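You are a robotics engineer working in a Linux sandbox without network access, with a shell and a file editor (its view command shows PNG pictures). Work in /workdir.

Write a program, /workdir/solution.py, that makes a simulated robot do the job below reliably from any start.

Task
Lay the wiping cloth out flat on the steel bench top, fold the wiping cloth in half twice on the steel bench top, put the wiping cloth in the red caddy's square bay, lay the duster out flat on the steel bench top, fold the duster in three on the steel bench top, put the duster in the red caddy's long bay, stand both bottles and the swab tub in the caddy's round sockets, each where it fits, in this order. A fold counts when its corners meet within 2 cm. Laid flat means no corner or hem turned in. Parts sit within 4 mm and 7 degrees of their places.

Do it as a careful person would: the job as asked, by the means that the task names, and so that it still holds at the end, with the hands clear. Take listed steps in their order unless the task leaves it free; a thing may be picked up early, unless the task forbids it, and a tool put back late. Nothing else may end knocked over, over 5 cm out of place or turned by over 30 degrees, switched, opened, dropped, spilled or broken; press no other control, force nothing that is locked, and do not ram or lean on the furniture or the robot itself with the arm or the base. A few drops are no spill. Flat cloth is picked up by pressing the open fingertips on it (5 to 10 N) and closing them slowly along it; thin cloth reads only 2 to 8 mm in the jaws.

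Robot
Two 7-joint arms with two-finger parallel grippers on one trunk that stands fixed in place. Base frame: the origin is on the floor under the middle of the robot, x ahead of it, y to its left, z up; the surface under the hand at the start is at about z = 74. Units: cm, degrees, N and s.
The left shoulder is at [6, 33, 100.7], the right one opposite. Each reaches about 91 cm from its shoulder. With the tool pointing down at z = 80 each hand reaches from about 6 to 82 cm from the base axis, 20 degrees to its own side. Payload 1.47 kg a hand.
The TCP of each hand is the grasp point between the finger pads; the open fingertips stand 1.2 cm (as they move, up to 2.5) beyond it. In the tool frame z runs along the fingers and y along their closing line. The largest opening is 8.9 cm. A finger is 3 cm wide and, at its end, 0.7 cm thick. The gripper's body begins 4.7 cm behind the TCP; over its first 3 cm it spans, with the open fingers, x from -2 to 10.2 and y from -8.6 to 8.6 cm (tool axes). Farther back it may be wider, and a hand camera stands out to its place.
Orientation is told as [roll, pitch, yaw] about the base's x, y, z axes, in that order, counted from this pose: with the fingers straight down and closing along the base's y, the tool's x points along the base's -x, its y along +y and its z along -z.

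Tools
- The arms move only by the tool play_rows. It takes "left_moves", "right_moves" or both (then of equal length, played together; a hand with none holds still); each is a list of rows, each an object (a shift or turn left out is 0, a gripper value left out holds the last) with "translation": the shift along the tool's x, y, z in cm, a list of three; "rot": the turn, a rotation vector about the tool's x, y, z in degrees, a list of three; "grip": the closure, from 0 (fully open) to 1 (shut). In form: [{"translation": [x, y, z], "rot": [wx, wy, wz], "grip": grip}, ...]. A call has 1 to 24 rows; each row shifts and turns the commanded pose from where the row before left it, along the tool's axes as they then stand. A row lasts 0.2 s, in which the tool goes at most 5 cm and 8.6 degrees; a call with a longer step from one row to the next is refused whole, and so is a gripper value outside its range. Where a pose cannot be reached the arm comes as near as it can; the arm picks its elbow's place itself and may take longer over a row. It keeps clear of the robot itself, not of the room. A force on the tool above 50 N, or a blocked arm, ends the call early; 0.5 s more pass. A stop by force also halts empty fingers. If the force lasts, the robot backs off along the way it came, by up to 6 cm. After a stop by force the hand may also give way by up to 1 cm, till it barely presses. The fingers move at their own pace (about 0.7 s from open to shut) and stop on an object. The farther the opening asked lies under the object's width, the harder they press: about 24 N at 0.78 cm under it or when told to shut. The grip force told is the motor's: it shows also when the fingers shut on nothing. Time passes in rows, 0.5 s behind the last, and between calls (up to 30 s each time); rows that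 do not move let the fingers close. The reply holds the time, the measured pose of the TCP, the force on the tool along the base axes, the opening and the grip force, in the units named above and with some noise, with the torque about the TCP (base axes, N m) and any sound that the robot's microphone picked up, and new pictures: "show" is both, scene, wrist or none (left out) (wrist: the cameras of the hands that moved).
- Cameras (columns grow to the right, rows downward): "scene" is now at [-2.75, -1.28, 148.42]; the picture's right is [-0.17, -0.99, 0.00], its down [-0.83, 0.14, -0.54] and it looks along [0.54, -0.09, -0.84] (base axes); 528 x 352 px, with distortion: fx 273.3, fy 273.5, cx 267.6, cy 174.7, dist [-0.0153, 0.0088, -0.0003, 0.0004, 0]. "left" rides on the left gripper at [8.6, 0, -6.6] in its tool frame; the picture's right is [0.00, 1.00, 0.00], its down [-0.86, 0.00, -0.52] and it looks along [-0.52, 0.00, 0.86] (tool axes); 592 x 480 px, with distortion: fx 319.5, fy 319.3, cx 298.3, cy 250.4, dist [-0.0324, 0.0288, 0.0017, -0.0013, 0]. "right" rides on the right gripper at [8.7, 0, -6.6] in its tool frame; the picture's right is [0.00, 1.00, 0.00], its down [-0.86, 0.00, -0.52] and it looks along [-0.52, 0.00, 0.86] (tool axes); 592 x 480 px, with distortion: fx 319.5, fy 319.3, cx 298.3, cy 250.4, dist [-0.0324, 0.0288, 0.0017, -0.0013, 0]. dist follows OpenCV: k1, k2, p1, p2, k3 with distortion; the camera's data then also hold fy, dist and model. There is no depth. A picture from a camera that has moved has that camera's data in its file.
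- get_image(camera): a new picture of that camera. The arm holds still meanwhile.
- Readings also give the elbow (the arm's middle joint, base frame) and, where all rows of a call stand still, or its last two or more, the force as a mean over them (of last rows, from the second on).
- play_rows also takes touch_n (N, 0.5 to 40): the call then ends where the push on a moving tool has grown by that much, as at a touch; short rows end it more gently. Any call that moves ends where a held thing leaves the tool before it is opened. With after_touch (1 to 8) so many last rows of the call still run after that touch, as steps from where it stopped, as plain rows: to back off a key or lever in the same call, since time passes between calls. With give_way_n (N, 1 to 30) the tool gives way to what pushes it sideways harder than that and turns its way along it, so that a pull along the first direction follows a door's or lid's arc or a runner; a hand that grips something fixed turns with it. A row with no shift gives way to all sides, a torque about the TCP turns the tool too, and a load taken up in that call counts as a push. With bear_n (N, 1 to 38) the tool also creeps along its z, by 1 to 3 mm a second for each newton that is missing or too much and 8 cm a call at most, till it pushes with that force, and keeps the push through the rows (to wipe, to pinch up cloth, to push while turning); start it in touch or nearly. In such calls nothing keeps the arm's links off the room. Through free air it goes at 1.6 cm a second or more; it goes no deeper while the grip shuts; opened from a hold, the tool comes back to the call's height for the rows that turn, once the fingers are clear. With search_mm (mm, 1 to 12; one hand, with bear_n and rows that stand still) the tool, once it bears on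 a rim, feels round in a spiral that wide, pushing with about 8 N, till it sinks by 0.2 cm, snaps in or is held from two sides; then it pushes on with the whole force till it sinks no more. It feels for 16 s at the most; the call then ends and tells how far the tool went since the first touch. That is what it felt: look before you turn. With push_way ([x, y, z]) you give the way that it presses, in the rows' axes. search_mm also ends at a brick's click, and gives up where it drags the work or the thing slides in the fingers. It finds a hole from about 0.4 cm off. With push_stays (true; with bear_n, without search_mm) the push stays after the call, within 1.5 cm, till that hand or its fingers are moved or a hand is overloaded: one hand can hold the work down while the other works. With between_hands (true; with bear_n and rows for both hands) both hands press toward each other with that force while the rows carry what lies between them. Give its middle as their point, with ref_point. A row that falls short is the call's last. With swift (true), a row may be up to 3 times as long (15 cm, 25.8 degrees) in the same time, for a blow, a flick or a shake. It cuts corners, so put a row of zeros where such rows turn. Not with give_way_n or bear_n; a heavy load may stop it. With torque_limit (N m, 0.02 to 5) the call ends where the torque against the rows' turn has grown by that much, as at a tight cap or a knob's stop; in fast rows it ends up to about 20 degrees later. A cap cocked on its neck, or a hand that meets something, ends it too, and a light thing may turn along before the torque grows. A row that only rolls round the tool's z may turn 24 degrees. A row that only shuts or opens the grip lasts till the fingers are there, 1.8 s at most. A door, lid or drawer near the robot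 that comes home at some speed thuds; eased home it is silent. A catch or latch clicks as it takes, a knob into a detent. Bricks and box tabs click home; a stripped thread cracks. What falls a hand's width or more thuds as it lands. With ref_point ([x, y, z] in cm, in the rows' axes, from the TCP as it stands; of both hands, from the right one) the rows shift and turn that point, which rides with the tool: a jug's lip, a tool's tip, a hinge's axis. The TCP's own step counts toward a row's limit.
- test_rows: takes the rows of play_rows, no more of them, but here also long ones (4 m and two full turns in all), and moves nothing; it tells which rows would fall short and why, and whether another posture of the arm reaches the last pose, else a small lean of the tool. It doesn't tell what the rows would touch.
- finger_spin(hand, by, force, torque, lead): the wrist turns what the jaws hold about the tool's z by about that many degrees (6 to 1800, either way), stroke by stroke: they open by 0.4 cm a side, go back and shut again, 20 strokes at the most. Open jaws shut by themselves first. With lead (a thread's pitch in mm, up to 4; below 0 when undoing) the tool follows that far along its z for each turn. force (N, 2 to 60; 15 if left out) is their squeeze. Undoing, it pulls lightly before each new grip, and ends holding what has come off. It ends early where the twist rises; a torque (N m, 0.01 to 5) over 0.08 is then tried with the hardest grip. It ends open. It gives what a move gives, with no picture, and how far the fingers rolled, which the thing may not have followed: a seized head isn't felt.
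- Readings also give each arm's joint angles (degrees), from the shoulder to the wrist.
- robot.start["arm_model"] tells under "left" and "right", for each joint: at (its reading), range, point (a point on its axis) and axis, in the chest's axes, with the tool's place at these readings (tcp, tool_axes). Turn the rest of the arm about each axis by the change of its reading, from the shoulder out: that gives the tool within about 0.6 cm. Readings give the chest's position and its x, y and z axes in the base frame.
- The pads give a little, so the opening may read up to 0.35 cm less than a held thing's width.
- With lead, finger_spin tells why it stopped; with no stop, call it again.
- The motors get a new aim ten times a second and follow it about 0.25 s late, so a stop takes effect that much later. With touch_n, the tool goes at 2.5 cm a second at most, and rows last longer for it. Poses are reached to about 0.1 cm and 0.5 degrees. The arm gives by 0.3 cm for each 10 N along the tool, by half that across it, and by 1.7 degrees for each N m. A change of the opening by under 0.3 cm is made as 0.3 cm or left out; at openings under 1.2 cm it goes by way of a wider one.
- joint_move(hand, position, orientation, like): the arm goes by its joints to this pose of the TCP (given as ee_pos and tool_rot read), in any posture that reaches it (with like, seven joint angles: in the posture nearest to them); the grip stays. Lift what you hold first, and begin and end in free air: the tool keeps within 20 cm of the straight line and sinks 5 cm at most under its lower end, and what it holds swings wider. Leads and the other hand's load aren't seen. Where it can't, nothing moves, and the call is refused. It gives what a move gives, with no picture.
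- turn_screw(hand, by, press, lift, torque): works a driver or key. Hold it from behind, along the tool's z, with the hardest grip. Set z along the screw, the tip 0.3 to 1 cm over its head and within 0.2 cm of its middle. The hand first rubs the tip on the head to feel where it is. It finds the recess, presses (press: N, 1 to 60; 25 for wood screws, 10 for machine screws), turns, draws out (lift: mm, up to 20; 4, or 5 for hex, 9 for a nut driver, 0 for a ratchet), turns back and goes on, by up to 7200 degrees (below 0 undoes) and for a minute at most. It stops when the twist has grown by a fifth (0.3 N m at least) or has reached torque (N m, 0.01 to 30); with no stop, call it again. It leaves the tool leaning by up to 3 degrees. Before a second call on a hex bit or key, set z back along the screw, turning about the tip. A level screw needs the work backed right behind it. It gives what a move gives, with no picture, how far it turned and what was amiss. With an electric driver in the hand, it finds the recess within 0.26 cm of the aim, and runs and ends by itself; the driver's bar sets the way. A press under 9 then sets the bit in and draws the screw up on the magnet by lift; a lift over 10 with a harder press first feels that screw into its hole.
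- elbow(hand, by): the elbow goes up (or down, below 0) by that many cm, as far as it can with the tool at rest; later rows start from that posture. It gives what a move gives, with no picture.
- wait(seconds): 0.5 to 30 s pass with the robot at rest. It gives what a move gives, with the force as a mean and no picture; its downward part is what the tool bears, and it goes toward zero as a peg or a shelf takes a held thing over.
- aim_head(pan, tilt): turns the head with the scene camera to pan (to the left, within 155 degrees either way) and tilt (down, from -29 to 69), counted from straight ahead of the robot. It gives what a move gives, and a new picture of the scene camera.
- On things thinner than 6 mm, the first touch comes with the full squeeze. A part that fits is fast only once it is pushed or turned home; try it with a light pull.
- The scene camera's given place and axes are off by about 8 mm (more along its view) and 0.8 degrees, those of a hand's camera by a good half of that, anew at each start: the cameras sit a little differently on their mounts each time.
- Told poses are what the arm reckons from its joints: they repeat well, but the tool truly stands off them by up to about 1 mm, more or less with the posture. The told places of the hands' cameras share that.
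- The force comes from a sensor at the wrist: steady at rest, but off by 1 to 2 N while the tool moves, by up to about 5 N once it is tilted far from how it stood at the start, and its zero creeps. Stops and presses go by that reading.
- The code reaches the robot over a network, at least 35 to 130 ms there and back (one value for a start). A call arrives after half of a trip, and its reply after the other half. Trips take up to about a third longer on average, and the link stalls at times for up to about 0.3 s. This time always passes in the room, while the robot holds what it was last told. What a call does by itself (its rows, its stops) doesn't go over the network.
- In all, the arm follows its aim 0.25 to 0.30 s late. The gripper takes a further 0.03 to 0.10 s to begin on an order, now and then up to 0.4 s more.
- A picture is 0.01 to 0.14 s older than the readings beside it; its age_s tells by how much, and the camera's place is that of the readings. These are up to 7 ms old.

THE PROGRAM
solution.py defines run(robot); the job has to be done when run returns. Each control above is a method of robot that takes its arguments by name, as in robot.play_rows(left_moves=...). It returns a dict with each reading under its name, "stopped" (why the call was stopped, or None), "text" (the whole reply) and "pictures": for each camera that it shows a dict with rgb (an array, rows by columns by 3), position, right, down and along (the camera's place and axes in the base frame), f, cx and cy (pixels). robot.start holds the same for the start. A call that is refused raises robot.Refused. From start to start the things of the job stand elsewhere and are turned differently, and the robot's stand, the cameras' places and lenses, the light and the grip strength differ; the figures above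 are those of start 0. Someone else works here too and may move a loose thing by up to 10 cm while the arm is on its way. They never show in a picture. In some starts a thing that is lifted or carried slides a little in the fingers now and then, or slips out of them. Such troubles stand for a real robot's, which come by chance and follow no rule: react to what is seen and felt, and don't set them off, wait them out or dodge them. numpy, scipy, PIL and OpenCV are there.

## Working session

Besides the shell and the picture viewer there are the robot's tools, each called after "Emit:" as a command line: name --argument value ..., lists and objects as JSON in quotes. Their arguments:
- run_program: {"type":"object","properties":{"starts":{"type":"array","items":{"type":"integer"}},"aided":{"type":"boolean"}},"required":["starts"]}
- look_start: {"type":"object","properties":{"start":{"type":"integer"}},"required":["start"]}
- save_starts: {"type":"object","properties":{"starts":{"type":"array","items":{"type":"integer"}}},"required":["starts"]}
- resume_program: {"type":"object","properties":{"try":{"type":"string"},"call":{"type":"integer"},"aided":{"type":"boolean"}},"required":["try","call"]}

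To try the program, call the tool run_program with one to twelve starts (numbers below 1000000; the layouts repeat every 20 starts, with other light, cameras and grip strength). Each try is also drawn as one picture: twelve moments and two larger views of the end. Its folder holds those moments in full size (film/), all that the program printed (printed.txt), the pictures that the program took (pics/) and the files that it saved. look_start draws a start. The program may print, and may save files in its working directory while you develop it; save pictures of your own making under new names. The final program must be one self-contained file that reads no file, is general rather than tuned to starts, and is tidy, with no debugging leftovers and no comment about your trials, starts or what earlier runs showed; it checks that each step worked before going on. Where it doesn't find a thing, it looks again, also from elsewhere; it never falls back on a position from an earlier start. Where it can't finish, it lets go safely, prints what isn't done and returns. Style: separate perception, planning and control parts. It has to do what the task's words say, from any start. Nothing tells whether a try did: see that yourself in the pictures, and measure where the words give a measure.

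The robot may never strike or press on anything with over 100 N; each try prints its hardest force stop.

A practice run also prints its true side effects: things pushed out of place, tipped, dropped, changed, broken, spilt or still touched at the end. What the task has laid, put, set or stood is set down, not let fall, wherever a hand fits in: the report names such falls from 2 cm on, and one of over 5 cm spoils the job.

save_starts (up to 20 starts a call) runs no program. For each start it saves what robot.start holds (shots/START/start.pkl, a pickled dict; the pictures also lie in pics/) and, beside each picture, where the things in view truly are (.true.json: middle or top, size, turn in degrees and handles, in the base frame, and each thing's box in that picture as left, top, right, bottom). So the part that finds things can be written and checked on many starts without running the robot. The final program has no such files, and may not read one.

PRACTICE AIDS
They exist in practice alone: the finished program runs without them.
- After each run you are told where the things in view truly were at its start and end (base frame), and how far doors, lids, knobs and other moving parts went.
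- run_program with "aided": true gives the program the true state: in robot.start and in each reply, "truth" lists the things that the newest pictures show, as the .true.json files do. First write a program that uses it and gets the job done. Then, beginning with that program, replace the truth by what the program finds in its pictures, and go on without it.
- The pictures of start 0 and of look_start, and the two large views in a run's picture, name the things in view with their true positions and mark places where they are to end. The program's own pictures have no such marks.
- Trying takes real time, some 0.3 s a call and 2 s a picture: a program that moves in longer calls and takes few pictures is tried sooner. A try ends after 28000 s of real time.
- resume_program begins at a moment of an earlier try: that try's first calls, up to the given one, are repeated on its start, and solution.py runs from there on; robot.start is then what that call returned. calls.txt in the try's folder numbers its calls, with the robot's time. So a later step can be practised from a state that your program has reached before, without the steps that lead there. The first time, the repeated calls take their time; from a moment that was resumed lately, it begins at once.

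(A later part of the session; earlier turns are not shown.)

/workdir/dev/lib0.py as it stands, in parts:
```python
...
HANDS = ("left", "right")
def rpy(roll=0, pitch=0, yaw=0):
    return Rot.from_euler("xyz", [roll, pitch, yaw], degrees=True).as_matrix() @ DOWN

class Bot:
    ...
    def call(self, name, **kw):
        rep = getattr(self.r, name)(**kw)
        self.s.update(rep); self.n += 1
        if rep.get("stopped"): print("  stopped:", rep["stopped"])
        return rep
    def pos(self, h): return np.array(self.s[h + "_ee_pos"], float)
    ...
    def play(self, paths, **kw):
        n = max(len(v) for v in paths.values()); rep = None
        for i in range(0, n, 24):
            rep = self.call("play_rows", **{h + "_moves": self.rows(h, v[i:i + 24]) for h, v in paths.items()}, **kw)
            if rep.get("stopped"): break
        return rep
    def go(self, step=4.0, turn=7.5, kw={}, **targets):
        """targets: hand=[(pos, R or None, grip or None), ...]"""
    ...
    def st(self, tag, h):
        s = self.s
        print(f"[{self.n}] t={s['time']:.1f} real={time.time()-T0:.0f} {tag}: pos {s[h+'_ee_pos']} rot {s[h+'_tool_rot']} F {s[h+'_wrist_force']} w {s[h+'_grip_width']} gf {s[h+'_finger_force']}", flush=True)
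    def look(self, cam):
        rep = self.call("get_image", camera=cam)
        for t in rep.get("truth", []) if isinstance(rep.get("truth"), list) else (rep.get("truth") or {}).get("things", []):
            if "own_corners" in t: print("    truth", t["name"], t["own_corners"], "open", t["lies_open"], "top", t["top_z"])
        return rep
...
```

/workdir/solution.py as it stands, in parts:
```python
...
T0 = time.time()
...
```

```bash
cd /workdir; cat >> dev/lib0.py <<'EOF'

TABLE = 74.0
def unit(v): v = np.array(v, float); return v / np.linalg.norm(v)
def tips(w): return float(np.interp(w, [0, 2.2, 4.0, 6.2, 8.9], [2.44, 2.53, 2.44, 2.08, 1.25]))
def g_of(w): return 1 - w / 8.9
def truth(b, name):
    return [t for t in b.s["truth"] if t["name"] == name][0]
def P(xy, z): return np.array([xy[0], xy[1], z], float)
def yaw_of(b, h):
    return b.yaw[h]
def turn_to(b, **yaws):
    """spin about the vertical to an unwrapped yaw"""
    n = max(1, *[math.ceil(abs(y - b.yaw[h]) / 22) for h, y in yaws.items()])
    b.go(**{h: (None, rpy(yaw=b.yaw[h]), None) for h in yaws})
    rows = {h + "_moves": [{"rot": [0, 0, -(y - b.yaw[h]) / n]}] * n for h, y in yaws.items()}
    b.call("play_rows", **rows); b.yaw.update(yaws)
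def close_yaw(h, d, centre=None):
    """yaw that closes along direction d"""
    y = math.degrees(math.atan2(d[1], d[0])) - 90
    c = centre if centre is not None else (60 if h == "left" else -60)
    return (y - c + 90) % 180 - 90 + c
def goy(b, step=4.0, kw={}, **t):
    """waypoints (pos, yaw, grip) with unwrapped yaw"""
    t = {h: (v if isinstance(v, list) else [v]) for h, v in t.items()}
    cur = {h: (b.pos(h), b.yaw[h]) for h in t}; paths = {h: [] for h in t}
    for k in range(len(next(iter(t.values())))):
        seg = {}; n = 1
        for h, v in t.items():
            q, y, g = v[k]; p, y0 = cur[h]; q = p if q is None else np.array(q, float); y = y0 if y is None else y
            n = max(n, math.ceil(np.linalg.norm(q - p) / step), math.ceil(abs(y - y0) / 7.5)); seg[h] = (p, q, y0, y, g); cur[h] = (q, y)
        for h, (p, q, y0, y, g) in seg.items():
            paths[h] += [(p + (q - p) * i / n, rpy(yaw=y0 + (y - y0) * i / n), g) for i in range(1, n + 1)]
    for h in t: b.yaw[h] = cur[h][1]
    return b.play(paths, **kw)
def pinch(b, spots, w=4.0, force=7, n=5, hover=88):
    """spots: hand -> (xy, yaw)"""
    g = g_of(w)
    goy(b, **{h: [(P(xy, hover), y, g), (P(xy, TABLE + tips(w) + 0.5), y, g)] for h, (xy, y) in spots.items()})
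    rows = [{}] * 3 + [{"grip": g + (1 - g) * i / n} for i in range(1, n + 1)]
    b.call("play_rows", bear_n=force, **{h + "_moves": rows for h in spots})
    for h in spots: b.st("pinched " + h, h)
def release(b, hands, w=3.5, up=8):
    goy(b, **{h: [(None, None, g_of(w))] * 3 + [(b.pos(h) + [0, 0, up], None, None)] for h in hands}, step=2.5)
def view(b, c, z=118):
    goy(b, left=(P([c[0] - 6, c[1]], z), 0, 0), right=(P([30, -35], 105), 0, 0))
    return b.look("left")
EOF
cat > dev/e2.py <<'EOF'
def run(robot):
    b = Bot(robot); b.yaw = {"left": 0, "right": 0}
    bench = np.array(truth(b, "steel bench top")["top"][:2])
    du = truth(b, "duster"); wc = truth(b, "wiping cloth")
    pinch(b, {"left": (du["centre"][:2], 90)}, w=8)
    park = bench + [-5, 50]
    goy(b, left=[(P(du["centre"], 100), None, 1), (P(park, 100), None, 1), (P(park, 80), None, 1)]); release(b, ["left"], 8, 15)
    C = np.array(wc["own_corners"])[:, :2]; m = np.array(wc["centre"][:2])
    dl, dr = unit(C[3] - m), unit(C[2] - m)
    yl, yr = close_yaw("left", dl, 0), close_yaw("right", dr, 0)
    goy(b, right=(P(C[2] + [0, -15], 100), yr, 0.5))
    pinch(b, {"left": (C[3] - 1.3 * dl, yl), "right": (C[2] - 1.3 * dr, yr)})
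    b.look("left"); b.look("right")
    yc = bench[1] + 17; x0 = bench[0] - 28; S = 12
    al = b.yaw["left"] + (90 - math.degrees(math.atan2(dl[1], dl[0]))); ar = b.yaw["right"] + (-90 - math.degrees(math.atan2(dr[1], dr[0])))
    print(al, ar)
    goy(b, step=3, left=[(b.pos("left") + [0, 0, 14], None, 1), (P([x0 + 4, yc + S], 108), al, 1)], right=[(b.pos("right") + [0, 0, 14], None, 1), (P([x0 + 4, yc - S], 108), ar, 1)])
    b.look("scene")
    for i in range(6):
        goy(b, left=[(b.pos("left") + [0, 0.3, 0], None, 1)] + [(None, None, 1)] * 2, right=[(b.pos("right") - [0, 0.3, 0], None, 1)] + [(None, None, 1)] * 2)
        print("span", np.linalg.norm(b.pos("left") - b.pos("right")), b.s["left_wrist_force"], b.s["right_wrist_force"], b.s["left_grip_width"], b.s["right_grip_width"])
        if b.s["right_wrist_force"][1] - b.s["left_wrist_force"][1] > 4: break
    b.look("scene")
    S = np.linalg.norm(b.pos("left") - b.pos("right")) / 2 - 0.2
    path = [(x0, 105), (x0 + 8, 99), (x0 + 32, 78), (x0 + 36, 77)]
    goy(b, step=2.5, left=[(P([x, yc + S], z), None, 1) for x, z in path], right=[(P([x, yc - S], z), None, 1) for x, z in path])
    b.look("scene")
    release(b, HANDS)
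    b.look("left")
    view(b, [x0 + 22, yc])
EOF
cat dev/lib0.py dev/e2.py > solution.py
```

```text
(no output)
```

Emit:
run_program --starts '[0,4,6,12,17,18]' --aided true

```text
start 0: the program ran to its end; ended at 46 s after 19 calls; force stops 0; side effects: none; picture: runs/004_start0/film.png
truly, at the start (base frame, cm): wiping cloth middle [32.4, 20.4, 75.8], its own corners [[28.6, 28.5, 74.2], [30.3, 18.9, 74.1], [39.1, 6.9, 74.1], [39.1, 27.9, 74.1]], 34% lying open; steel bench top top [56.0, -10.0, 74.0], turned -90.0 degrees; red caddy's square bay top [34.4, -38.0, 74.4], turned -90.0 degrees; duster middle [56.7, 19.1, 75.8], its own corners [[55.7, 29.6, 74.5], [56.5, 20.4, 74.1], [58.2, 7.1, 74.1], [54.9, 22.5, 77.9]], 24% lying open; red caddy's long bay top [40.5, -54.1, 74.4], turned -90.0 degrees; degreaser bottle middle [67.1, -54.5, 79.8], turned -174.0 degrees; swab tub middle [69.4, -25.1, 77.8], turned 173.0 degrees; primer bottle middle [79.9, -36.3, 79.0], turned -106.0 degrees; caddy middle [40.5, -44.5, 75.5], turned -90.0 degrees
truly, at the end (base frame, cm): wiping cloth middle [54.0, 5.0, 74.1], its own corners [[39.3, 20.2, 74.1], [39.5, -9.1, 74.1], [67.8, -10.2, 74.1], [67.4, 19.0, 74.1]], 98% lying open; steel bench top top [56.0, -10.0, 74.0], turned -90.0 degrees; red caddy's square bay top [34.4, -38.0, 74.4], turned -90.0 degrees; duster middle [50.8, 40.4, 76.0], its own corners [[50.6, 51.4, 74.4], [47.9, 41.6, 74.1], [52.4, 33.8, 74.2], [48.9, 44.2, 77.5]], 20% lying open; red caddy's long bay top [40.5, -54.1, 74.4], turned -90.0 degrees; degreaser bottle middle [67.1, -54.5, 79.8], turned -174.0 degrees; swab tub middle [69.4, -25.1, 77.8], turned 173.0 degrees; primer bottle middle [79.9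, -36.3, 79.0], turned -106.0 degrees; caddy middle [40.5, -44.5, 75.5], turned -90.0 degrees
[2] t=7.9 real=18 pinched left: pos [56.87, 19.03, 77.03] rot [-0.3, 0.2, 90.0] F [0.1, -0.5, 8.2] w 0.9 gf 23.9
[7] t=27.7 real=69 pinched left: pos [38.3, 26.76, 76.61] rot [-0.1, -0.2, -41.8] F [-0.9, -0.5, 7.2] w 0.26 gf 17.6
[7] t=27.7 real=69 pinched right: pos [38.6, 8.25, 76.71] rot [0.2, -0.2, 26.5] F [-1.5, 1.1, 7.3] w 0.93 gf 21.8
    truth wiping cloth [[27.0, 29.1, 74.3], [30.4, 18.8, 74.1], [37.4, 7.4, 74.1], [38.4, 26.8, 74.1]] open 0.37 top 79.5
    truth duster [[50.6, 51.4, 74.4], [47.9, 41.6, 74.1], [52.4, 33.8, 74.2], [48.9, 44.2, 77.5]] open 0.2 top 80.1
    truth wiping cloth [[27.0, 29.1, 74.3], [30.4, 18.8, 74.1], [37.4, 7.4, 74.1], [38.4, 26.8, 74.1]] open 0.37 top 79.5
    truth duster [[50.6, 51.4, 74.4], [47.9, 41.6, 74.1], [52.4, 33.8, 74.2], [48.9, 44.2, 77.5]] open 0.2 top 80.1
0.0 1.4210854715202004e-14
    truth wiping cloth [[32.9, 20.0, 78.5], [29.0, -5.7, 78.8], [30.0, -5.0, 105.1], [32.4, 18.6, 105.2]] open 0.07 top 107.3
    truth duster [[50.6, 51.4, 74.4], [47.9, 41.6, 74.1], [52.4, 33.8, 74.2], [48.9, 44.2, 77.5]] open 0.2 top 80.1
span 23.32061963156211 [-0.3, -16.7, 0.0] [0.2, 15.8, -0.1] 0.26 0.19
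    truth wiping cloth [[33.5, 20.1, 78.6], [29.1, -6.2, 78.9], [30.0, -5.1, 105.2], [32.4, 18.8, 105.2]] open 0.06 top 107.4
    truth duster [[50.6, 51.4, 74.4], [47.9, 41.6, 74.1], [52.4, 33.8, 74.2], [48.9, 44.2, 77.5]] open 0.2 top 80.1
    truth wiping cloth [[39.2, 20.0, 74.2], [39.5, -9.1, 74.1], [62.2, -5.2, 74.5], [64.6, 18.7, 74.3]] open 0.88 top 76.7
    truth duster [[50.6, 51.4, 74.4], [47.9, 41.6, 74.1], [52.4, 33.8, 74.2], [48.9, 44.2, 77.5]] open 0.2 top 80.1
    truth wiping cloth [[39.3, 20.2, 74.1], [39.5, -9.1, 74.1], [67.8, -10.2, 74.1], [67.4, 19.0, 74.1]] open 0.98 top 75.4
    truth duster [[50.6, 51.4, 74.4], [47.9, 41.6, 74.1], [52.4, 33.8, 74.2], [48.9, 44.2, 77.5]] open 0.2 top 80.1
    truth wiping cloth [[39.3, 20.2, 74.1], [39.5, -9.1, 74.1], [67.8, -10.2, 74.1], [67.4, 19.0, 74.1]] open 0.98 top 75.4
    truth duster [[50.6, 51.4, 74.4], [47.9, 41.6, 74.1], [52.4, 33.8, 74.2], [48.9, 44.2, 77.5]] open 0.2 top 80.1

start 4: the program crashed; ended at 23 s after 7 calls; force stops 0; side effects: none; picture: runs/004_start4/film.png
truly, at the start (base frame, cm): wiping cloth middle [32.8, 21.4, 75.6], its own corners [[32.2, 30.1, 74.1], [29.7, 20.4, 74.1], [36.2, 10.8, 74.1], [44.6, 25.3, 74.1]], 34% lying open; steel bench top top [56.0, -5.0, 74.0], turned -90.0 degrees; red caddy's square bay top [34.4, -33.0, 74.4], turned -90.0 degrees; duster middle [58.5, 25.3, 76.0], its own corners [[56.0, 34.2, 74.4], [58.0, 25.7, 74.1], [63.1, 16.2, 74.1], [58.7, 27.8, 77.8]], 21% lying open; red caddy's long bay top [40.5, -49.1, 74.4], turned -90.0 degrees; degreaser bottle middle [65.6, -42.7, 79.8], turned 15.0 degrees; swab tub middle [69.0, -20.7, 77.8], turned 69.0 degrees; primer bottle middle [77.8, -24.5, 79.0], turned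 47.0 degrees; caddy middle [40.5, -39.5, 75.5], turned -90.0 degrees
truly, at the end (base frame, cm): wiping cloth middle [32.8, 21.4, 75.6], its own corners [[32.2, 30.1, 74.1], [29.7, 20.4, 74.1], [36.2, 10.8, 74.1], [44.6, 25.3, 74.1]], 34% lying open; steel bench top top [56.0, -5.0, 74.0], turned -90.0 degrees; red caddy's square bay top [34.4, -33.0, 74.4], turned -90.0 degrees; duster middle [50.6, 45.4, 75.9], its own corners [[50.6, 55.4, 74.2], [50.2, 46.2, 74.1], [54.8, 40.1, 74.4], [42.9, 46.2, 74.2]], 25% lying open; red caddy's long bay top [40.5, -49.1, 74.4], turned -90.0 degrees; degreaser bottle middle [65.6, -42.7, 79.8], turned 15.0 degrees; swab tub middle [69.0, -20.7, 77.8], turned 69.0 degrees; primer bottle middle [77.8, -24.5, 79.0], turned 47.0 degrees
[2] t=8.0 real=21 pinched left: pos [58.67, 25.26, 76.91] rot [-0.2, 0.1, 89.8] F [0.4, -0.9, 6.8] w 0.85 gf 26.3
Traceback (most recent call last):
  File "solution.py", line 119, in run
    pinch(b, {"left": (C[3] - 1.3 * dl, yl), "right": (C[2] - 1.3 * dr, yr)})
    ~~~~~^^^^^^^^^^^^^^^^^^^^^^^^^^^^^^^^^^^^^^^^^^^^^^^^^^^^^^^^^^^^^^^^^^^^
  File "solution.py", line 99, in pinch
    goy(b, **{h: [(P(xy, hover), y, g), (P(xy, TABLE + tips(w) + 0.5), y, g)] for h, (xy, y) in spots.items()})
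    ~~~^^^^^^^^^^^^^^^^^^^^^^^^^^^^^^^^^^^^^^^^^^^^^^^^^^^^^^^^^^^^^^^^^^^^^^^^^^^^^^^^^^^^^^^^^^^^^^^^^^^^^^^^
  File "solution.py", line 95, in goy
    return b.play(paths, **kw)
           ~~~~~~^^^^^^^^^^^^^
  File "solution.py", line 34, in play
    rep = self.call("play_rows", **{h + "_moves": self.rows(h, v[i:i + 24]) for h, v in paths.items()}, **kw)
  File "solution.py", line 18, in call
    rep = getattr(self.r, name)(**kw)
Refused: row 1 steps farther than a row can; nothing moved

start 6: the program crashed; ended at 27 s after 12 calls; force stops 0; side effects: none; picture: runs/004_start6/film.png
truly, at the start (base frame, cm): wiping cloth middle [38.0, 18.5, 75.7], its own corners [[35.0, 26.6, 74.1], [35.2, 17.2, 74.1], [42.5, 8.4, 74.1], [50.5, 24.4, 74.1]], 34% lying open; steel bench top top [61.0, -5.0, 74.0], turned -90.0 degrees; red caddy's square bay top [39.4, -33.0, 74.4], turned -90.0 degrees; duster middle [61.1, 17.4, 75.9], its own corners [[65.5, 25.9, 74.5], [61.7, 17.6, 74.1], [58.6, 7.8, 74.1], [61.7, 20.0, 79.5]], 21% lying open; red caddy's long bay top [45.5, -49.1, 74.4], turned -90.0 degrees; degreaser bottle middle [72.3, -29.5, 79.8], turned 176.0 degrees; swab tub middle [69.2, -13.2, 77.8], turned 158.0 degrees; primer bottle middle [72.5, -40.7, 79.0], turned 174.0 degrees; caddy middle [45.5, -39.5, 75.5], turned -90.0 degrees
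truly, at the end (base frame, cm): wiping cloth middle [38.0, 18.5, 75.7], its own corners [[35.0, 26.6, 74.1], [35.2, 17.2, 74.1], [42.5, 8.4, 74.1], [50.5, 24.4, 74.1]], 34% lying open; steel bench top top [61.0, -5.0, 74.0], turned -90.0 degrees; duster middle [54.6, 44.7, 75.9], its own corners [[61.5, 52.6, 74.2], [53.7, 44.7, 74.4], [56.9, 35.2, 74.1], [47.3, 47.3, 74.1]], 23% lying open; red caddy's long bay top [45.5, -49.1, 74.4], turned -90.0 degrees; degreaser bottle middle [72.3, -29.5, 79.8], turned 176.0 degrees; swab tub middle [69.2, -13.2, 77.8], turned 158.0 degrees; primer bottle middle [72.5, -40.7, 79.0], turned 174.0 degrees
[2] t=7.7 real=19 pinched left: pos [61.28, 17.32, 76.99] rot [-0.2, -0.1, 90.2] F [0.1, 0.1, 8.0] w 1.26 gf 18.5
[7] t=26.2 real=58 pinched left: pos [49.55, 24.74, 87.26] rot [0.1, 0.3, -58.6] F [0.1, 0.2, 0.3] w 3.96 gf 0.2
[7] t=26.2 real=58 pinched right: pos [41.91, 9.7, 87.16] rot [0.0, -0.3, 24.1] F [0.3, -0.3, -0.1] w 3.96 gf 0.1
    truth wiping cloth [[35.0, 26.6, 74.1], [35.2, 17.2, 74.1], [42.5, 8.4, 74.1], [50.5, 24.4, 74.1]] open 0.34 top 79.6
    truth duster [[61.5, 52.6, 74.2], [53.7, 44.7, 74.4], [56.9, 35.2, 74.1], [47.3, 47.3, 74.1]] open 0.23 top 80.0
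    truth wiping cloth [[35.0, 26.6, 74.1], [35.2, 17.2, 74.1], [42.5, 8.4, 74.1], [50.5, 24.4, 74.1]] open 0.34 top 79.6
    truth duster [[61.5, 52.6, 74.2], [53.7, 44.7, 74.4], [56.9, 35.2, 74.1], [47.3, 47.3, 74.1]] open 0.23 top 80.0
0.0 1.4210854715202004e-14
    truth wiping cloth [[35.0, 26.6, 74.1], [35.2, 17.2, 74.1], [42.5, 8.4, 74.1], [50.5, 24.4, 74.1]] open 0.34 top 79.6
    truth duster [[61.5, 52.6, 74.2], [53.7, 44.7, 74.4], [56.9, 35.2, 74.1], [47.3, 47.3, 74.1]] open 0.23 top 80.0
Traceback (most recent call last):
  File "solution.py", line 127, in run
    goy(b, left=[(b.pos("left") + [0, 0.3, 0], None, 1)] + [(None, None, 1)] * 2, right=[(b.pos("right") - [0, 0.3, 0], None, 1)] + [(None, None, 1)] * 2)
    ~~~^^^^^^^^^^^^^^^^^^^^^^^^^^^^^^^^^^^^^^^^^^^^^^^^^^^^^^^^^^^^^^^^^^^^^^^^^^^^^^^^^^^^^^^^^^^^^^^^^^^^^^^^^^^^^^^^^^^^^^^^^^^^^^^^^^^^^^^^^^^^^^^^^^^
  File "solution.py", line 95, in goy
    return b.play(paths, **kw)
           ~~~~~~^^^^^^^^^^^^^
  File "solution.py", line 34, in play
    rep = self.call("play_rows", **{h + "_moves": self.rows(h, v[i:i + 24]) for h, v in paths.items()}, **kw)
  File "solution.py", line 18, in call
    rep = getattr(self.r, name)(**kw)
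Refused: row 1 steps farther than a row can; nothing moved

start 12: the program crashed; ended at 25 s after 7 calls; force stops 0; side effects: none; picture: runs/004_start12/film.png
truly, at the start (base frame, cm): wiping cloth middle [38.3, 19.9, 75.5], its own corners [[37.3, 28.1, 74.1], [32.3, 20.2, 74.1], [40.8, 7.7, 74.1], [49.7, 23.9, 74.1]], 35% lying open; steel bench top top [61.0, -5.0, 74.0], turned -90.0 degrees; red caddy's square bay top [39.4, -33.0, 74.4], turned -90.0 degrees; duster middle [60.5, 26.9, 76.0], its own corners [[62.7, 35.9, 74.5], [60.0, 27.8, 74.1], [59.6, 16.8, 74.1], [61.6, 30.2, 78.1]], 20% lying open; red caddy's long bay top [45.5, -49.1, 74.4], turned -90.0 degrees; degreaser bottle middle [71.6, -14.4, 79.8], turned 91.0 degrees; swab tub middle [73.6, -37.9, 77.8], turned 63.0 degrees; primer bottle middle [69.9, -25.4, 79.0], turned -21.0 degrees; caddy middle [45.5, -39.5, 75.5], turned -90.0 degrees
truly, at the end (base frame, cm): wiping cloth middle [38.3, 19.9, 75.5], its own corners [[37.3, 28.1, 74.1], [32.3, 20.2, 74.1], [40.8, 7.7, 74.1], [49.7, 23.9, 74.1]], 35% lying open; steel bench top top [61.0, -5.0, 74.0], turned -90.0 degrees; red caddy's square bay top [39.4, -33.0, 74.4], turned -90.0 degrees; duster middle [55.5, 44.8, 76.1], its own corners [[62.5, 51.7, 74.5], [55.0, 46.9, 76.1], [58.6, 35.8, 74.1], [55.6, 46.3, 80.9]], 19% lying open; red caddy's long bay top [45.5, -49.1, 74.4], turned -90.0 degrees; degreaser bottle middle [71.6, -14.4, 79.8], turned 91.0 degrees; swab tub middle [73.6, -37.9, 77.8], turned 63.0 degrees; primer bottle middle [69.9, -25.4, 79.0], turned -21.0 degrees
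[2] t=8.5 real=23 pinched left: pos [60.72, 26.81, 76.97] rot [-0.3, 0.2, 90.1] F [0.0, 0.0, 8.0] w 1.04 gf 26.6
Traceback (most recent call last):
  File "solution.py", line 119, in run
    pinch(b, {"left": (C[3] - 1.3 * dl, yl), "right": (C[2] - 1.3 * dr, yr)})
    ~~~~~^^^^^^^^^^^^^^^^^^^^^^^^^^^^^^^^^^^^^^^^^^^^^^^^^^^^^^^^^^^^^^^^^^^^
  File "solution.py", line 99, in pinch
    goy(b, **{h: [(P(xy, hover), y, g), (P(xy, TABLE + tips(w) + 0.5), y, g)] for h, (xy, y) in spots.items()})
    ~~~^^^^^^^^^^^^^^^^^^^^^^^^^^^^^^^^^^^^^^^^^^^^^^^^^^^^^^^^^^^^^^^^^^^^^^^^^^^^^^^^^^^^^^^^^^^^^^^^^^^^^^^^
  File "solution.py", line 95, in goy
    return b.play(paths, **kw)
           ~~~~~~^^^^^^^^^^^^^
  File "solution.py", line 34, in play
    rep = self.call("play_rows", **{h + "_moves": self.rows(h, v[i:i + 24]) for h, v in paths.items()}, **kw)
  File "solution.py", line 18, in call
    rep = getattr(self.r, name)(**kw)
Refused: row 1 steps farther than a row can; nothing moved

start 17: the program crashed; ended at 23 s after 7 calls; force stops 0; side effects: none; picture: runs/004_start17/film.png
truly, at the start (base frame, cm): wiping cloth middle [37.4, 23.3, 75.7], its own corners [[36.0, 31.8, 74.1], [35.4, 22.6, 74.1], [38.5, 10.8, 74.1], [49.5, 27.4, 74.1]], 36% lying open; steel bench top top [61.0, 0.0, 74.0], turned -90.0 degrees; red caddy's square bay top [39.4, -28.0, 74.4], turned -90.0 degrees; duster middle [68.1, 31.7, 75.7], its own corners [[66.6, 42.3, 74.3], [66.5, 32.8, 74.1], [65.4, 20.0, 74.1], [67.3, 34.6, 78.9]], 24% lying open; red caddy's long bay top [45.5, -44.1, 74.4], turned -90.0 degrees; degreaser bottle middle [66.5, -9.4, 79.8], turned 148.0 degrees; swab tub middle [82.2, -17.6, 77.8], turned 15.0 degrees; primer bottle middle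 [67.1, -27.2, 79.0], turned 53.0 degrees; caddy middle [45.5, -34.5, 75.5], turned -90.0 degrees
truly, at the end (base frame, cm): wiping cloth middle [37.4, 23.3, 75.7], its own corners [[36.0, 31.8, 74.1], [35.4, 22.6, 74.1], [38.5, 10.8, 74.1], [49.5, 27.4, 74.1]], 36% lying open; steel bench top top [61.0, 0.0, 74.0], turned -90.0 degrees; red caddy's square bay top [39.4, -28.0, 74.4], turned -90.0 degrees; duster middle [55.5, 50.7, 75.9], its own corners [[56.1, 62.1, 74.1], [53.9, 52.2, 74.7], [53.9, 43.3, 74.1], [53.4, 52.5, 79.6]], 22% lying open; red caddy's long bay top [45.5, -44.1, 74.4], turned -90.0 degrees; degreaser bottle middle [66.5, -9.4, 79.8], turned 148.0 degrees; swab tub middle [82.2, -17.6, 77.8], turned 15.0 degrees; primer bottle middle [67.1, -27.2, 79.0], turned 53.0 degrees; caddy middle [45.5, -34.5, 75.5], turned -90.0 degrees
[2] t=7.7 real=19 pinched left: pos [68.37, 31.7, 77.11] rot [-0.4, -0.2, 90.1] F [1.0, -0.2, 8.2] w 1.15 gf 26.6
Traceback (most recent call last):
  File "solution.py", line 119, in run
    pinch(b, {"left": (C[3] - 1.3 * dl, yl), "right": (C[2] - 1.3 * dr, yr)})
    ~~~~~^^^^^^^^^^^^^^^^^^^^^^^^^^^^^^^^^^^^^^^^^^^^^^^^^^^^^^^^^^^^^^^^^^^^
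  File "solution.py", line 99, in pinch
    goy(b, **{h: [(P(xy, hover), y, g), (P(xy, TABLE + tips(w) + 0.5), y, g)] for h, (xy, y) in spots.items()})
    ~~~^^^^^^^^^^^^^^^^^^^^^^^^^^^^^^^^^^^^^^^^^^^^^^^^^^^^^^^^^^^^^^^^^^^^^^^^^^^^^^^^^^^^^^^^^^^^^^^^^^^^^^^^
  File "solution.py", line 95, in goy
    return b.play(paths, **kw)
           ~~~~~~^^^^^^^^^^^^^
  File "solution.py", line 34, in play
    rep = self.call("play_rows", **{h + "_moves": self.rows(h, v[i:i + 24]) for h, v in paths.items()}, **kw)
  File "solution.py", line 18, in call
    rep = getattr(self.r, name)(**kw)
Refused: row 1 steps farther than a row can; nothing moved

start 18: the program ran to its end; ended at 47 s after 19 calls; force stops 0; side effects: none; picture: runs/004_start18/film.png
truly, at the start (base frame, cm): wiping cloth middle [40.1, 21.1, 75.6], its own corners [[35.1, 29.9, 74.1], [36.7, 18.4, 74.1], [46.5, 10.8, 74.1], [49.9, 31.6, 74.1]], 35% lying open; steel bench top top [66.0, -10.0, 74.0], turned -90.0 degrees; red caddy's square bay top [44.4, -37.9, 74.4], turned -90.0 degrees; duster middle [66.1, 25.2, 75.5], its own corners [[67.9, 35.1, 74.4], [66.7, 26.9, 74.1], [62.8, 15.5, 74.1], [54.4, 29.1, 74.1]], 31% lying open; red caddy's long bay top [50.5, -54.0, 74.4], turned -90.0 degrees; degreaser bottle middle [72.9, -25.1, 79.8], turned 83.0 degrees; swab tub middle [85.5, -43.1, 77.8], turned -52.0 degrees; primer bottle middle [64.6, -22.0, 79.0], turned 51.0 degrees; caddy middle [50.5, -44.5, 75.5], turned -90.0 degrees
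truly, at the end (base frame, cm): wiping cloth middle [57.6, 3.3, 74.4], its own corners [[44.6, 19.8, 74.4], [43.1, -9.5, 74.2], [66.6, -5.2, 78.6], [73.3, 13.6, 74.1]], 87% lying open; steel bench top top [66.0, -10.0, 74.0], turned -90.0 degrees; red caddy's square bay top [44.4, -37.9, 74.4], turned -90.0 degrees; duster middle [62.1, 39.6, 76.0], its own corners [[61.4, 50.1, 74.2], [63.6, 37.8, 74.2], [60.3, 29.6, 74.1], [56.1, 43.7, 74.1]], 21% lying open; red caddy's long bay top [50.5, -54.0, 74.4], turned -90.0 degrees; degreaser bottle middle [72.9, -25.1, 79.8], turned 83.0 degrees; swab tub middle [85.5, -43.1, 77.8], turned -52.0 degrees; primer bottle middle [64.6, -22.0, 79.0], turned 51.0 degrees; caddy middle [50.5, -44.5, 75.5], turned -90.0 degrees
[2] t=7.9 real=21 pinched left: pos [66.32, 25.19, 77.07] rot [-0.5, 0.0, 90.2] F [-1.0, 1.0, 8.6] w 0.72 gf 18.9
[7] t=30.0 real=68 pinched left: pos [49.11, 30.52, 76.61] rot [-0.3, 0.0, -43.0] F [-2.1, -0.4, 8.0] w 0.24 gf 26.4
[7] t=30.0 real=68 pinched right: pos [46.03, 11.98, 76.65] rot [-0.4, -0.2, 31.9] F [-0.1, -1.0, 7.6] w 0.99 gf 27.7
    truth wiping cloth [[35.0, 30.1, 74.1], [36.8, 18.5, 74.1], [45.7, 11.9, 74.1], [49.1, 30.5, 74.5]] open 0.39 top 79.2
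    truth duster [[61.4, 50.1, 74.2], [63.6, 37.8, 74.2], [60.3, 29.6, 74.1], [56.1, 43.7, 74.1]] open 0.21 top 80.5
    truth wiping cloth [[35.0, 30.1, 74.1], [36.8, 18.5, 74.1], [45.7, 11.9, 74.1], [49.1, 30.5, 74.5]] open 0.39 top 79.2
    truth duster [[61.4, 50.1, 74.2], [63.6, 37.8, 74.2], [60.3, 29.6, 74.1], [56.1, 43.7, 74.1]] open 0.21 top 80.5
0.0 7.105427357601002e-15
    truth wiping cloth [[37.2, 21.6, 80.2], [37.8, -4.6, 77.9], [41.8, -4.2, 104.9], [41.5, 18.0, 105.7]] open 0.13 top 107.1
    truth duster [[61.4, 50.1, 74.2], [63.6, 37.8, 74.2], [60.3, 29.6, 74.1], [56.1, 43.7, 74.1]] open 0.21 top 80.5
span 22.302376554977275 [-0.3, -23.4, -0.6] [-0.5, 23.1, -0.2] 0.24 0.24
    truth wiping cloth [[37.2, 21.6, 80.3], [38.5, -5.1, 77.8], [41.7, -4.2, 104.9], [41.5, 18.1, 105.7]] open 0.13 top 107.1
    truth duster [[61.4, 50.1, 74.2], [63.6, 37.8, 74.2], [60.3, 29.6, 74.1], [56.1, 43.7, 74.1]] open 0.21 top 80.5
    truth wiping cloth [[41.5, 19.9, 74.4], [42.5, -9.2, 74.2], [65.5, -4.4, 79.4], [66.1, 18.0, 79.3]] open 0.84 top 81.1
    truth duster [[61.4, 50.1, 74.2], [63.6, 37.8, 74.2], [60.3, 29.6, 74.1], [56.1, 43.7, 74.1]] open 0.21 top 80.5
    truth wiping cloth [[44.6, 19.8, 74.4], [43.1, -9.5, 74.2], [66.6, -5.2, 78.6], [73.3, 13.6, 74.1]] open 0.87 top 79.0
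    truth duster [[61.4, 50.1, 74.2], [63.6, 37.8, 74.2], [60.3, 29.6, 74.1], [56.1, 43.7, 74.1]] open 0.21 top 80.5
    truth wiping cloth [[44.6, 19.8, 74.4], [43.1, -9.5, 74.2], [66.6, -5.2, 78.6], [73.3, 13.6, 74.1]] open 0.87 top 79.0
    truth duster [[61.4, 50.1, 74.2], [63.6, 37.8, 74.2], [60.3, 29.6, 74.1], [56.1, 43.7, 74.1]] open 0.21 top 80.5
```

```bash
cd /workdir; ls runs; grep -v duster runs/004_start0/printed.txt | cut -c1-220
```

```text
002_start11
003_start0
004_start0
004_start12
004_start17
004_start18
004_start4
004_start6
[2] t=7.9 real=18 pinched left: pos [56.87, 19.03, 77.03] rot [-0.3, 0.2, 90.0] F [0.1, -0.5, 8.2] w 0.9 gf 23.9
[7] t=27.7 real=69 pinched left: pos [38.3, 26.76, 76.61] rot [-0.1, -0.2, -41.8] F [-0.9, -0.5, 7.2] w 0.26 gf 17.6
[7] t=27.7 real=69 pinched right: pos [38.6, 8.25, 76.71] rot [0.2, -0.2, 26.5] F [-1.5, 1.1, 7.3] w 0.93 gf 21.8
    truth wiping cloth [[27.0, 29.1, 74.3], [30.4, 18.8, 74.1], [37.4, 7.4, 74.1], [38.4, 26.8, 74.1]] open 0.37 top 79.5
    truth wiping cloth [[27.0, 29.1, 74.3], [30.4, 18.8, 74.1], [37.4, 7.4, 74.1], [38.4, 26.8, 74.1]] open 0.37 top 79.5
0.0 1.4210854715202004e-14
    truth wiping cloth [[32.9, 20.0, 78.5], [29.0, -5.7, 78.8], [30.0, -5.0, 105.1], [32.4, 18.6, 105.2]] open 0.07 top 107.3
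span 23.32061963156211 [-0.3, -16.7, 0.0] [0.2, 15.8, -0.1] 0.26 0.19
    truth wiping cloth [[33.5, 20.1, 78.6], [29.1, -6.2, 78.9], [30.0, -5.1, 105.2], [32.4, 18.8, 105.2]] open 0.06 top 107.4
    truth wiping cloth [[39.2, 20.0, 74.2], [39.5, -9.1, 74.1], [62.2, -5.2, 74.5], [64.6, 18.7, 74.3]] open 0.88 top 76.7
    truth wiping cloth [[39.3, 20.2, 74.1], [39.5, -9.1, 74.1], [67.8, -10.2, 74.1], [67.4, 19.0, 74.1]] open 0.98 top 75.4
    truth wiping cloth [[39.3, 20.2, 74.1], [39.5, -9.1, 74.1], [67.8, -10.2, 74.1], [67.4, 19.0, 74.1]] open 0.98 top 75.4
```

View /workdir/pics/m.png

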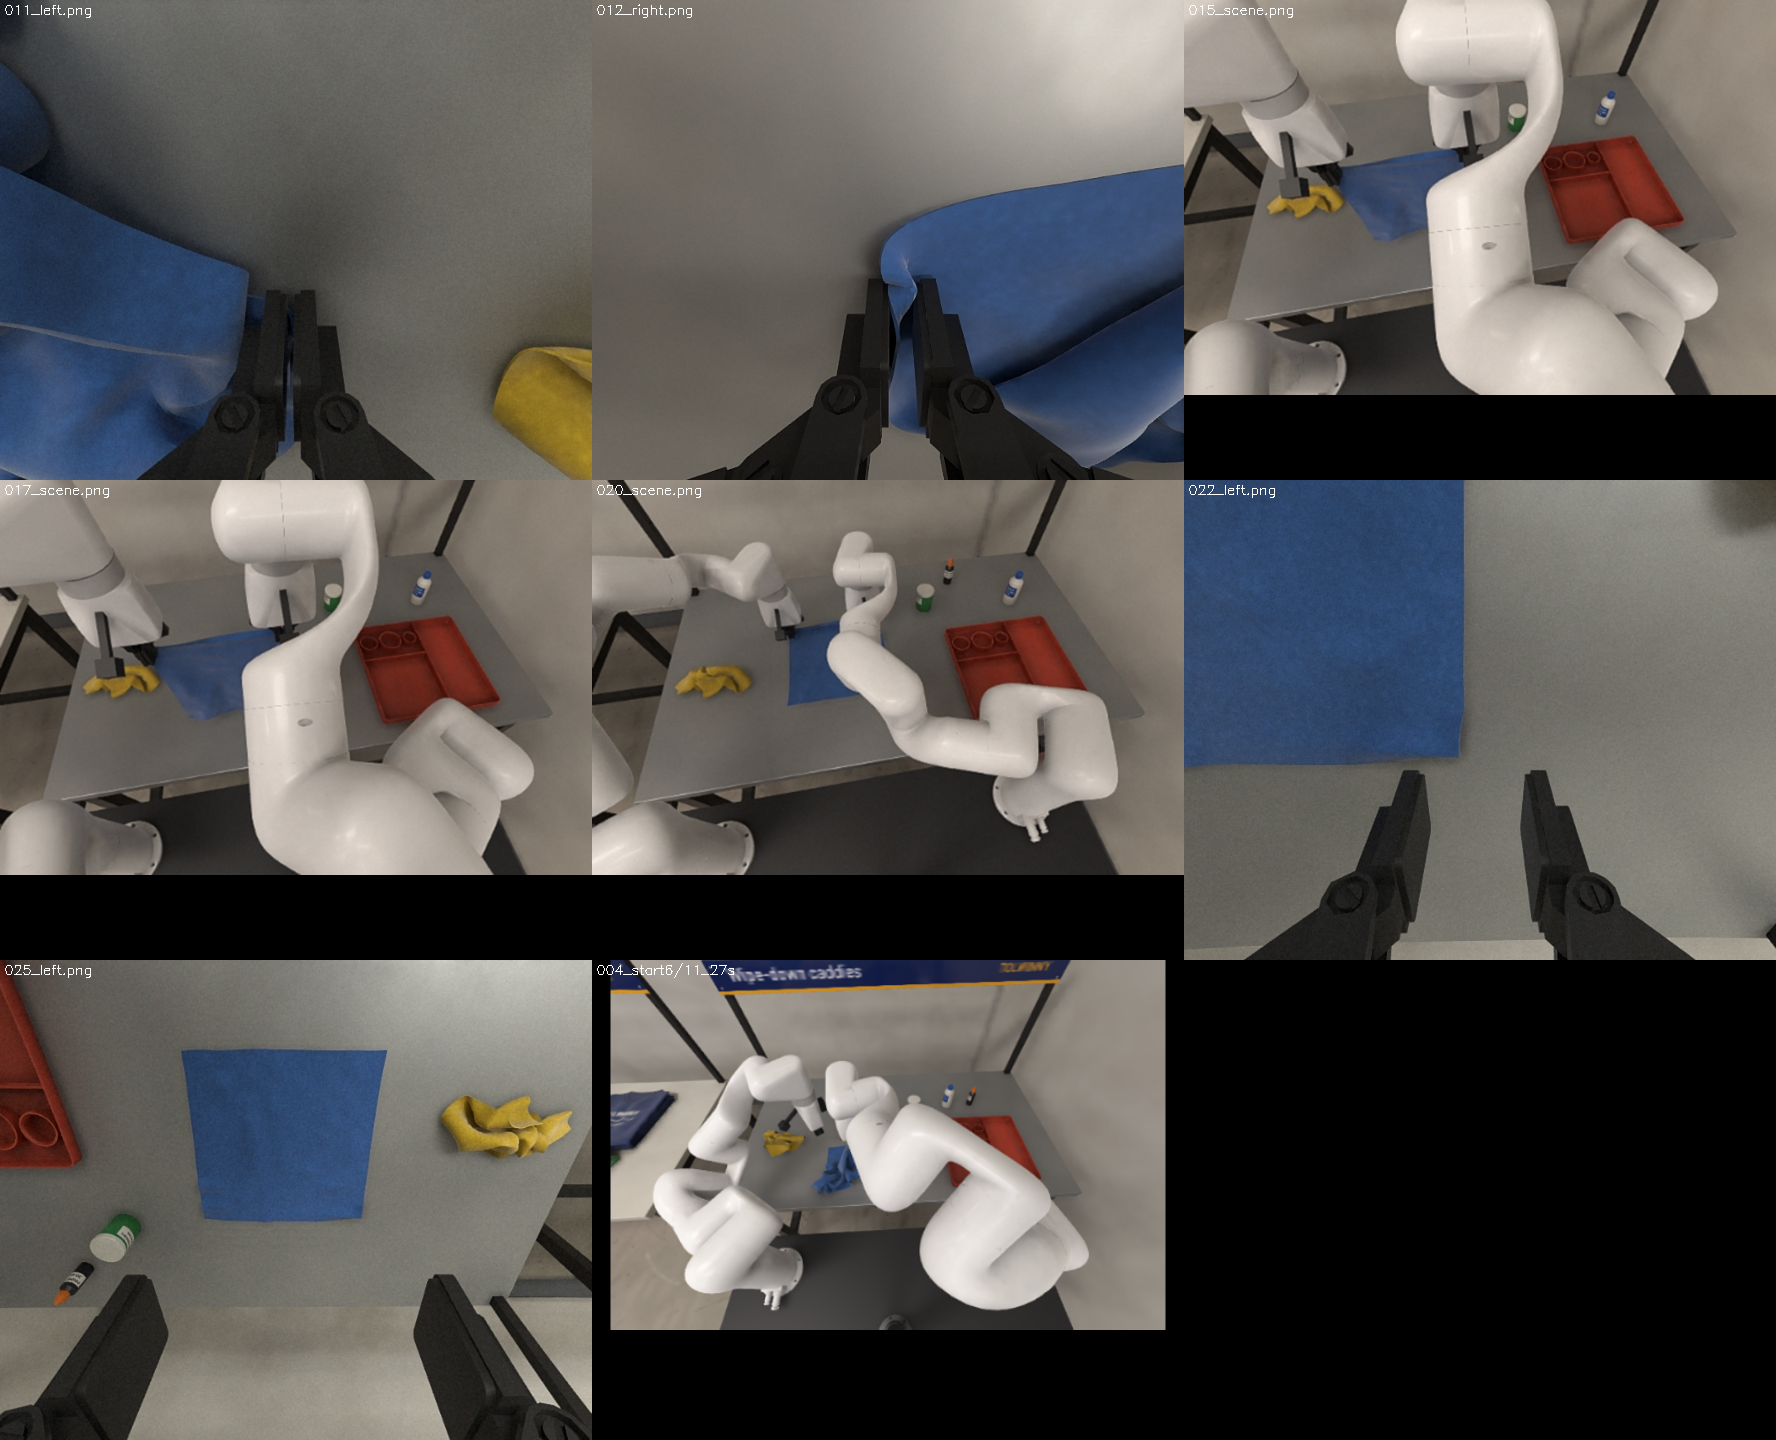

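```bash
cd /workdir; cat > dev/lib1.py <<'EOF'
import math, time, pickle
from dataclasses import dataclass, replace
import numpy as np, cv2
from scipy.spatial.transform import Rotation

DOWN = np.diag([-1.0, 1.0, -1.0])
HANDS = ("left", "right")
TABLE = 74.0
LOG = open("log.txt", "w"); T0 = time.time()
def log(*a): print(*a, file=LOG, flush=True)
def unit(v): v = np.array(v, float); return v / np.linalg.norm(v)
def at(xy, z): return np.array([xy[0], xy[1], z], float)
def heading(v): return math.degrees(math.atan2(v[1], v[0]))
def toward(a): return np.array([math.cos(math.radians(a)), math.sin(math.radians(a))])
def wrap(a, about=0.0, period=360.0): return (a - about + period / 2) % period - period / 2 + about
def tips(w): return float(np.interp(w, [0, 2.2, 4.0, 6.2, 8.9], [2.44, 2.53, 2.44, 2.08, 1.25]))

@dataclass
class Pose:
    pos: np.ndarray
    yaw: float
    lean: np.ndarray = (0.0, 0.0)   # degrees; the way the fingers swing out of the vertical
    gap: float = None
    @property
    def axes(self):
        tilt = Rotation.from_rotvec([self.lean[1], -self.lean[0], 0], degrees=True)
        return (tilt * Rotation.from_euler("z", self.yaw, degrees=True)).as_matrix() @ DOWN
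    def blend(self, o, s):
        return Pose(self.pos + s * (o.pos - self.pos), self.yaw + s * (o.yaw - self.yaw), np.array(self.lean) + s * (np.array(o.lean) - self.lean), o.gap)
    @property
    def tip(self): return self.pos + 2.45 * self.axes[:, 2]
    def but(self, **k): return replace(self, **k)
    def by(self, x=0, y=0, z=0): return replace(self, pos=self.pos + [x, y, z])

def tip_pose(tip, yaw, lean=(0, 0), gap=None):
    p = Pose(np.zeros(3), yaw, np.array(lean, float), gap); p.pos = np.array(tip, float) - 2.45 * p.axes[:, 2]; return p

class Bot:
    def __init__(self, robot):
        self.r = robot; self.s = dict(robot.start); self.n = 0; self.pose = {}
        for h, sg in zip(HANDS, (1, -1)):
            q = self.s[h + "_joint angles"]
            p = self.s[h + "_ee_pos"]; az = heading([p[0] - 6, p[1] - 33 * sg])
            self.read(h, q[6] + sg * 180 + az)
    def read(self, h, about):
        R = Rotation.from_euler("xyz", self.s[h + "_tool_rot"], degrees=True).as_matrix()
        z = -R[:, 2]; n = math.hypot(z[0], z[1])
        lean = z[:2] / max(n, 1e-9) * math.degrees(math.atan2(n, -z[2]))
        Z = Rotation.from_rotvec([lean[1], -lean[0], 0], degrees=True).as_matrix().T @ R
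        self.pose[h] = Pose(np.array(self.s[h + "_ee_pos"], float), wrap(heading(Z[:, 0]), about), lean)
    def call(self, name, expect={}, **kw):
        rep = getattr(self.r, name)(**kw)
        self.s.update(rep); self.n += 1
        for h in HANDS: self.read(h, expect.get(h, self.pose[h].yaw))
        extra = rep["text"].split("head pan, tilt:")[-1].split("\n")[1:]
        if any(e.strip() for e in extra) and name != "get_image": log("   !", self.n, " | ".join(extra)[:400])
        return rep
    def rows(self, h, poses):
        p, R = self.pose[h].pos, self.pose[h].axes; out = []
        for w in poses:
            Q = w.axes
            row = {"translation": (R.T @ (w.pos - p)).tolist(), "rot": Rotation.from_matrix(R.T @ Q).as_rotvec(degrees=True).tolist()}
            if w.gap is not None: row["grip"] = float(np.clip(1 - w.gap / 8.9, 0, 1))
            out.append(row); p, R = w.pos, Q
        return out
    def go(self, step=4.2, turn=7.5, kw={}, **t):
        t = {h: (v if isinstance(v, list) else [v]) for h, v in t.items()}
        cur = {h: self.pose[h] for h in t}; paths = {h: [] for h in t}
        for k in range(len(next(iter(t.values())))):
            n = 1
            for h in t:
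                a, b = cur[h], t[h][k]
                n = max(n, math.ceil(np.linalg.norm(b.pos - a.pos) / step), math.ceil(math.hypot(b.yaw - a.yaw, *(np.array(b.lean) - a.lean)) / turn))
            for h in t:
                paths[h] += [cur[h].blend(t[h][k], i / n) for i in range(1, n + 1)]; cur[h] = t[h][k]
        n = len(next(iter(paths.values())))
        for i in range(0, n, 24):
            part = {h: v[i:i + 24] for h, v in paths.items()}
            rep = self.call("play_rows", expect={h: (v[-1].yaw + self.pose[h].yaw) / 2 for h, v in part.items()}, **{h + "_moves": self.rows(h, v) for h, v in part.items()}, **kw)
            if rep.get("stopped"): return False
            for h, v in part.items():
                if np.linalg.norm(v[-1].pos - self.pose[h].pos) > 0.8 or abs(v[-1].yaw - self.pose[h].yaw) > 2:
                    log("   short", h, v[-1].pos.round(1), round(v[-1].yaw), self.pose[h].pos, round(self.pose[h].yaw)); return False
        return True
    def spin(self, **yaws):
        n = max(1, *[math.ceil(abs(y - self.pose[h].yaw) / 23) for h, y in yaws.items()])
        self.call("play_rows", expect=yaws, **{h + "_moves": [{"rot": [0, 0, -(y - self.pose[h].yaw) / n]}] * n for h, y in yaws.items()})
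    def st(self, tag, *hands):
        s = self.s
        for h in hands: log(f"[{self.n}] t={s['time']:.1f} real={time.time()-T0:.0f} {tag} {h}: pos {s[h+'_ee_pos']} yaw {self.pose[h].yaw:.0f} F {s[h+'_wrist_force']} w {s[h+'_grip_width']} gf {s[h+'_finger_force']}")
    def look(self, cam, name=None, tag=""):
        rep = self.call("get_image", camera=cam)
        for t in rep.get("truth") or []:
            if t["name"] == name: log(f"[{self.n}]    {tag} truth", t["own_corners"], "open", t["lies_open"], "top", t["top_z"])
        return rep
    def truth(self, name): return [t for t in self.s["truth"] if t["name"] == name][0]
    def corners(self, name): return np.array(self.truth(name)["own_corners"])[:, :2]

def pinch(b, spots, w=4.0, force=7, n=5, hover=84, floor=TABLE):
    """spots: hand -> (xy, yaw)"""
    b.go(**{h: [Pose(at(xy, hover), y, gap=w), Pose(at(xy, floor + tips(w) + 0.5), y, gap=w)] for h, (xy, y) in spots.items()})
    g = 1 - w / 8.9
    rows = [{}] * 3 + [{"grip": g + (1 - g) * i / n} for i in range(1, n + 1)]
    b.call("play_rows", bear_n=force, **{h + "_moves": rows for h in spots})
    b.st("pinched", *spots)
def release(b, hands, w=3.5, up=8):
    b.go(step=2.5, **{h: [b.pose[h].but(gap=w)] * 2 + [b.pose[h].by(z=up)] for h in hands})
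EOF
cat > dev/e3.py <<'EOF'
def run(robot):
    b = Bot(robot); N = "wiping cloth"
    log(b.pose)
    b.go(left=Pose(at([45, 20], 100), 0)); b.spin(left=270, right=-270)
    for w, inset, force in [(4, 0.0, 7), (4, 1.0, 7), (4, -0.8, 7), (3, 0, 7), (5, 0, 7), (3, 2.6, 7), (4, 0, 4)]:
        b.go(left=Pose(at([45, 20], 100), 270, gap=w))
        b.look("left", N, f"before w={w} inset={inset}"); C = b.corners(N)
        c = C[0]; ex = unit(C[3] - C[0]); ey = unit(C[1] - C[0])
        spot = c + inset * ex + 1.6 * ey
        pinch(b, {"left": (spot, wrap(heading(ex) - 90, 270, 180))}, w=w, force=force)
        b.go(left=b.pose["left"].by(x=1.0, z=3), step=2); b.st("lifted", "left")
        b.look("left", N, "lifted")
        b.go(left=b.pose["left"].by(x=-2.5, z=-2.8), step=2); release(b, ["left"])
EOF
cat dev/lib1.py dev/e3.py > solution.py
```

```text
(no output)
```

Emit:
resume_program --try "004_start0" --call 19 --aided true

```text
start 0: the program ran to its end; ended at 153 s after 58 calls; force stops 0; side effects: none; picture: runs/005_start0/film.png
truly, at the start (base frame, cm): wiping cloth middle [32.4, 20.4, 75.8], its own corners [[28.6, 28.5, 74.2], [30.3, 18.9, 74.1], [39.1, 6.9, 74.1], [39.1, 27.9, 74.1]], 34% lying open; steel bench top top [56.0, -10.0, 74.0], turned -90.0 degrees; red caddy's square bay top [34.4, -38.0, 74.4], turned -90.0 degrees; duster middle [56.7, 19.1, 75.8], its own corners [[55.7, 29.6, 74.5], [56.5, 20.4, 74.1], [58.2, 7.1, 74.1], [54.9, 22.5, 77.9]], 24% lying open; red caddy's long bay top [40.5, -54.1, 74.4], turned -90.0 degrees; degreaser bottle middle [67.1, -54.5, 79.8], turned -174.0 degrees; swab tub middle [69.4, -25.1, 77.8], turned 173.0 degrees; primer bottle middle [79.9, -36.3, 79.0], turned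 -106.0 degrees; caddy middle [40.5, -44.5, 75.5], turned -90.0 degrees
truly, at the end (base frame, cm): wiping cloth middle [43.5, 9.9, 74.3], its own corners [[29.4, 21.1, 74.1], [33.7, -7.2, 74.1], [61.6, 0.0, 74.1], [52.1, 27.5, 74.1]], 92% lying open; steel bench top top [56.0, -10.0, 74.0], turned -90.0 degrees; duster middle [50.8, 40.4, 76.0], its own corners [[50.6, 51.4, 74.4], [47.9, 41.6, 74.1], [52.4, 33.8, 74.2], [48.9, 44.2, 77.5]], 20% lying open; red caddy's long bay top [40.5, -54.1, 74.4], turned -90.0 degrees; degreaser bottle middle [67.1, -54.5, 79.8], turned -174.0 degrees; swab tub middle [69.4, -25.1, 77.8], turned 173.0 degrees; primer bottle middle [79.9, -36.3, 79.0], turned -106.0 degrees; caddy middle [40.5, -44.5, 75.5], turned -90.0 degrees
```

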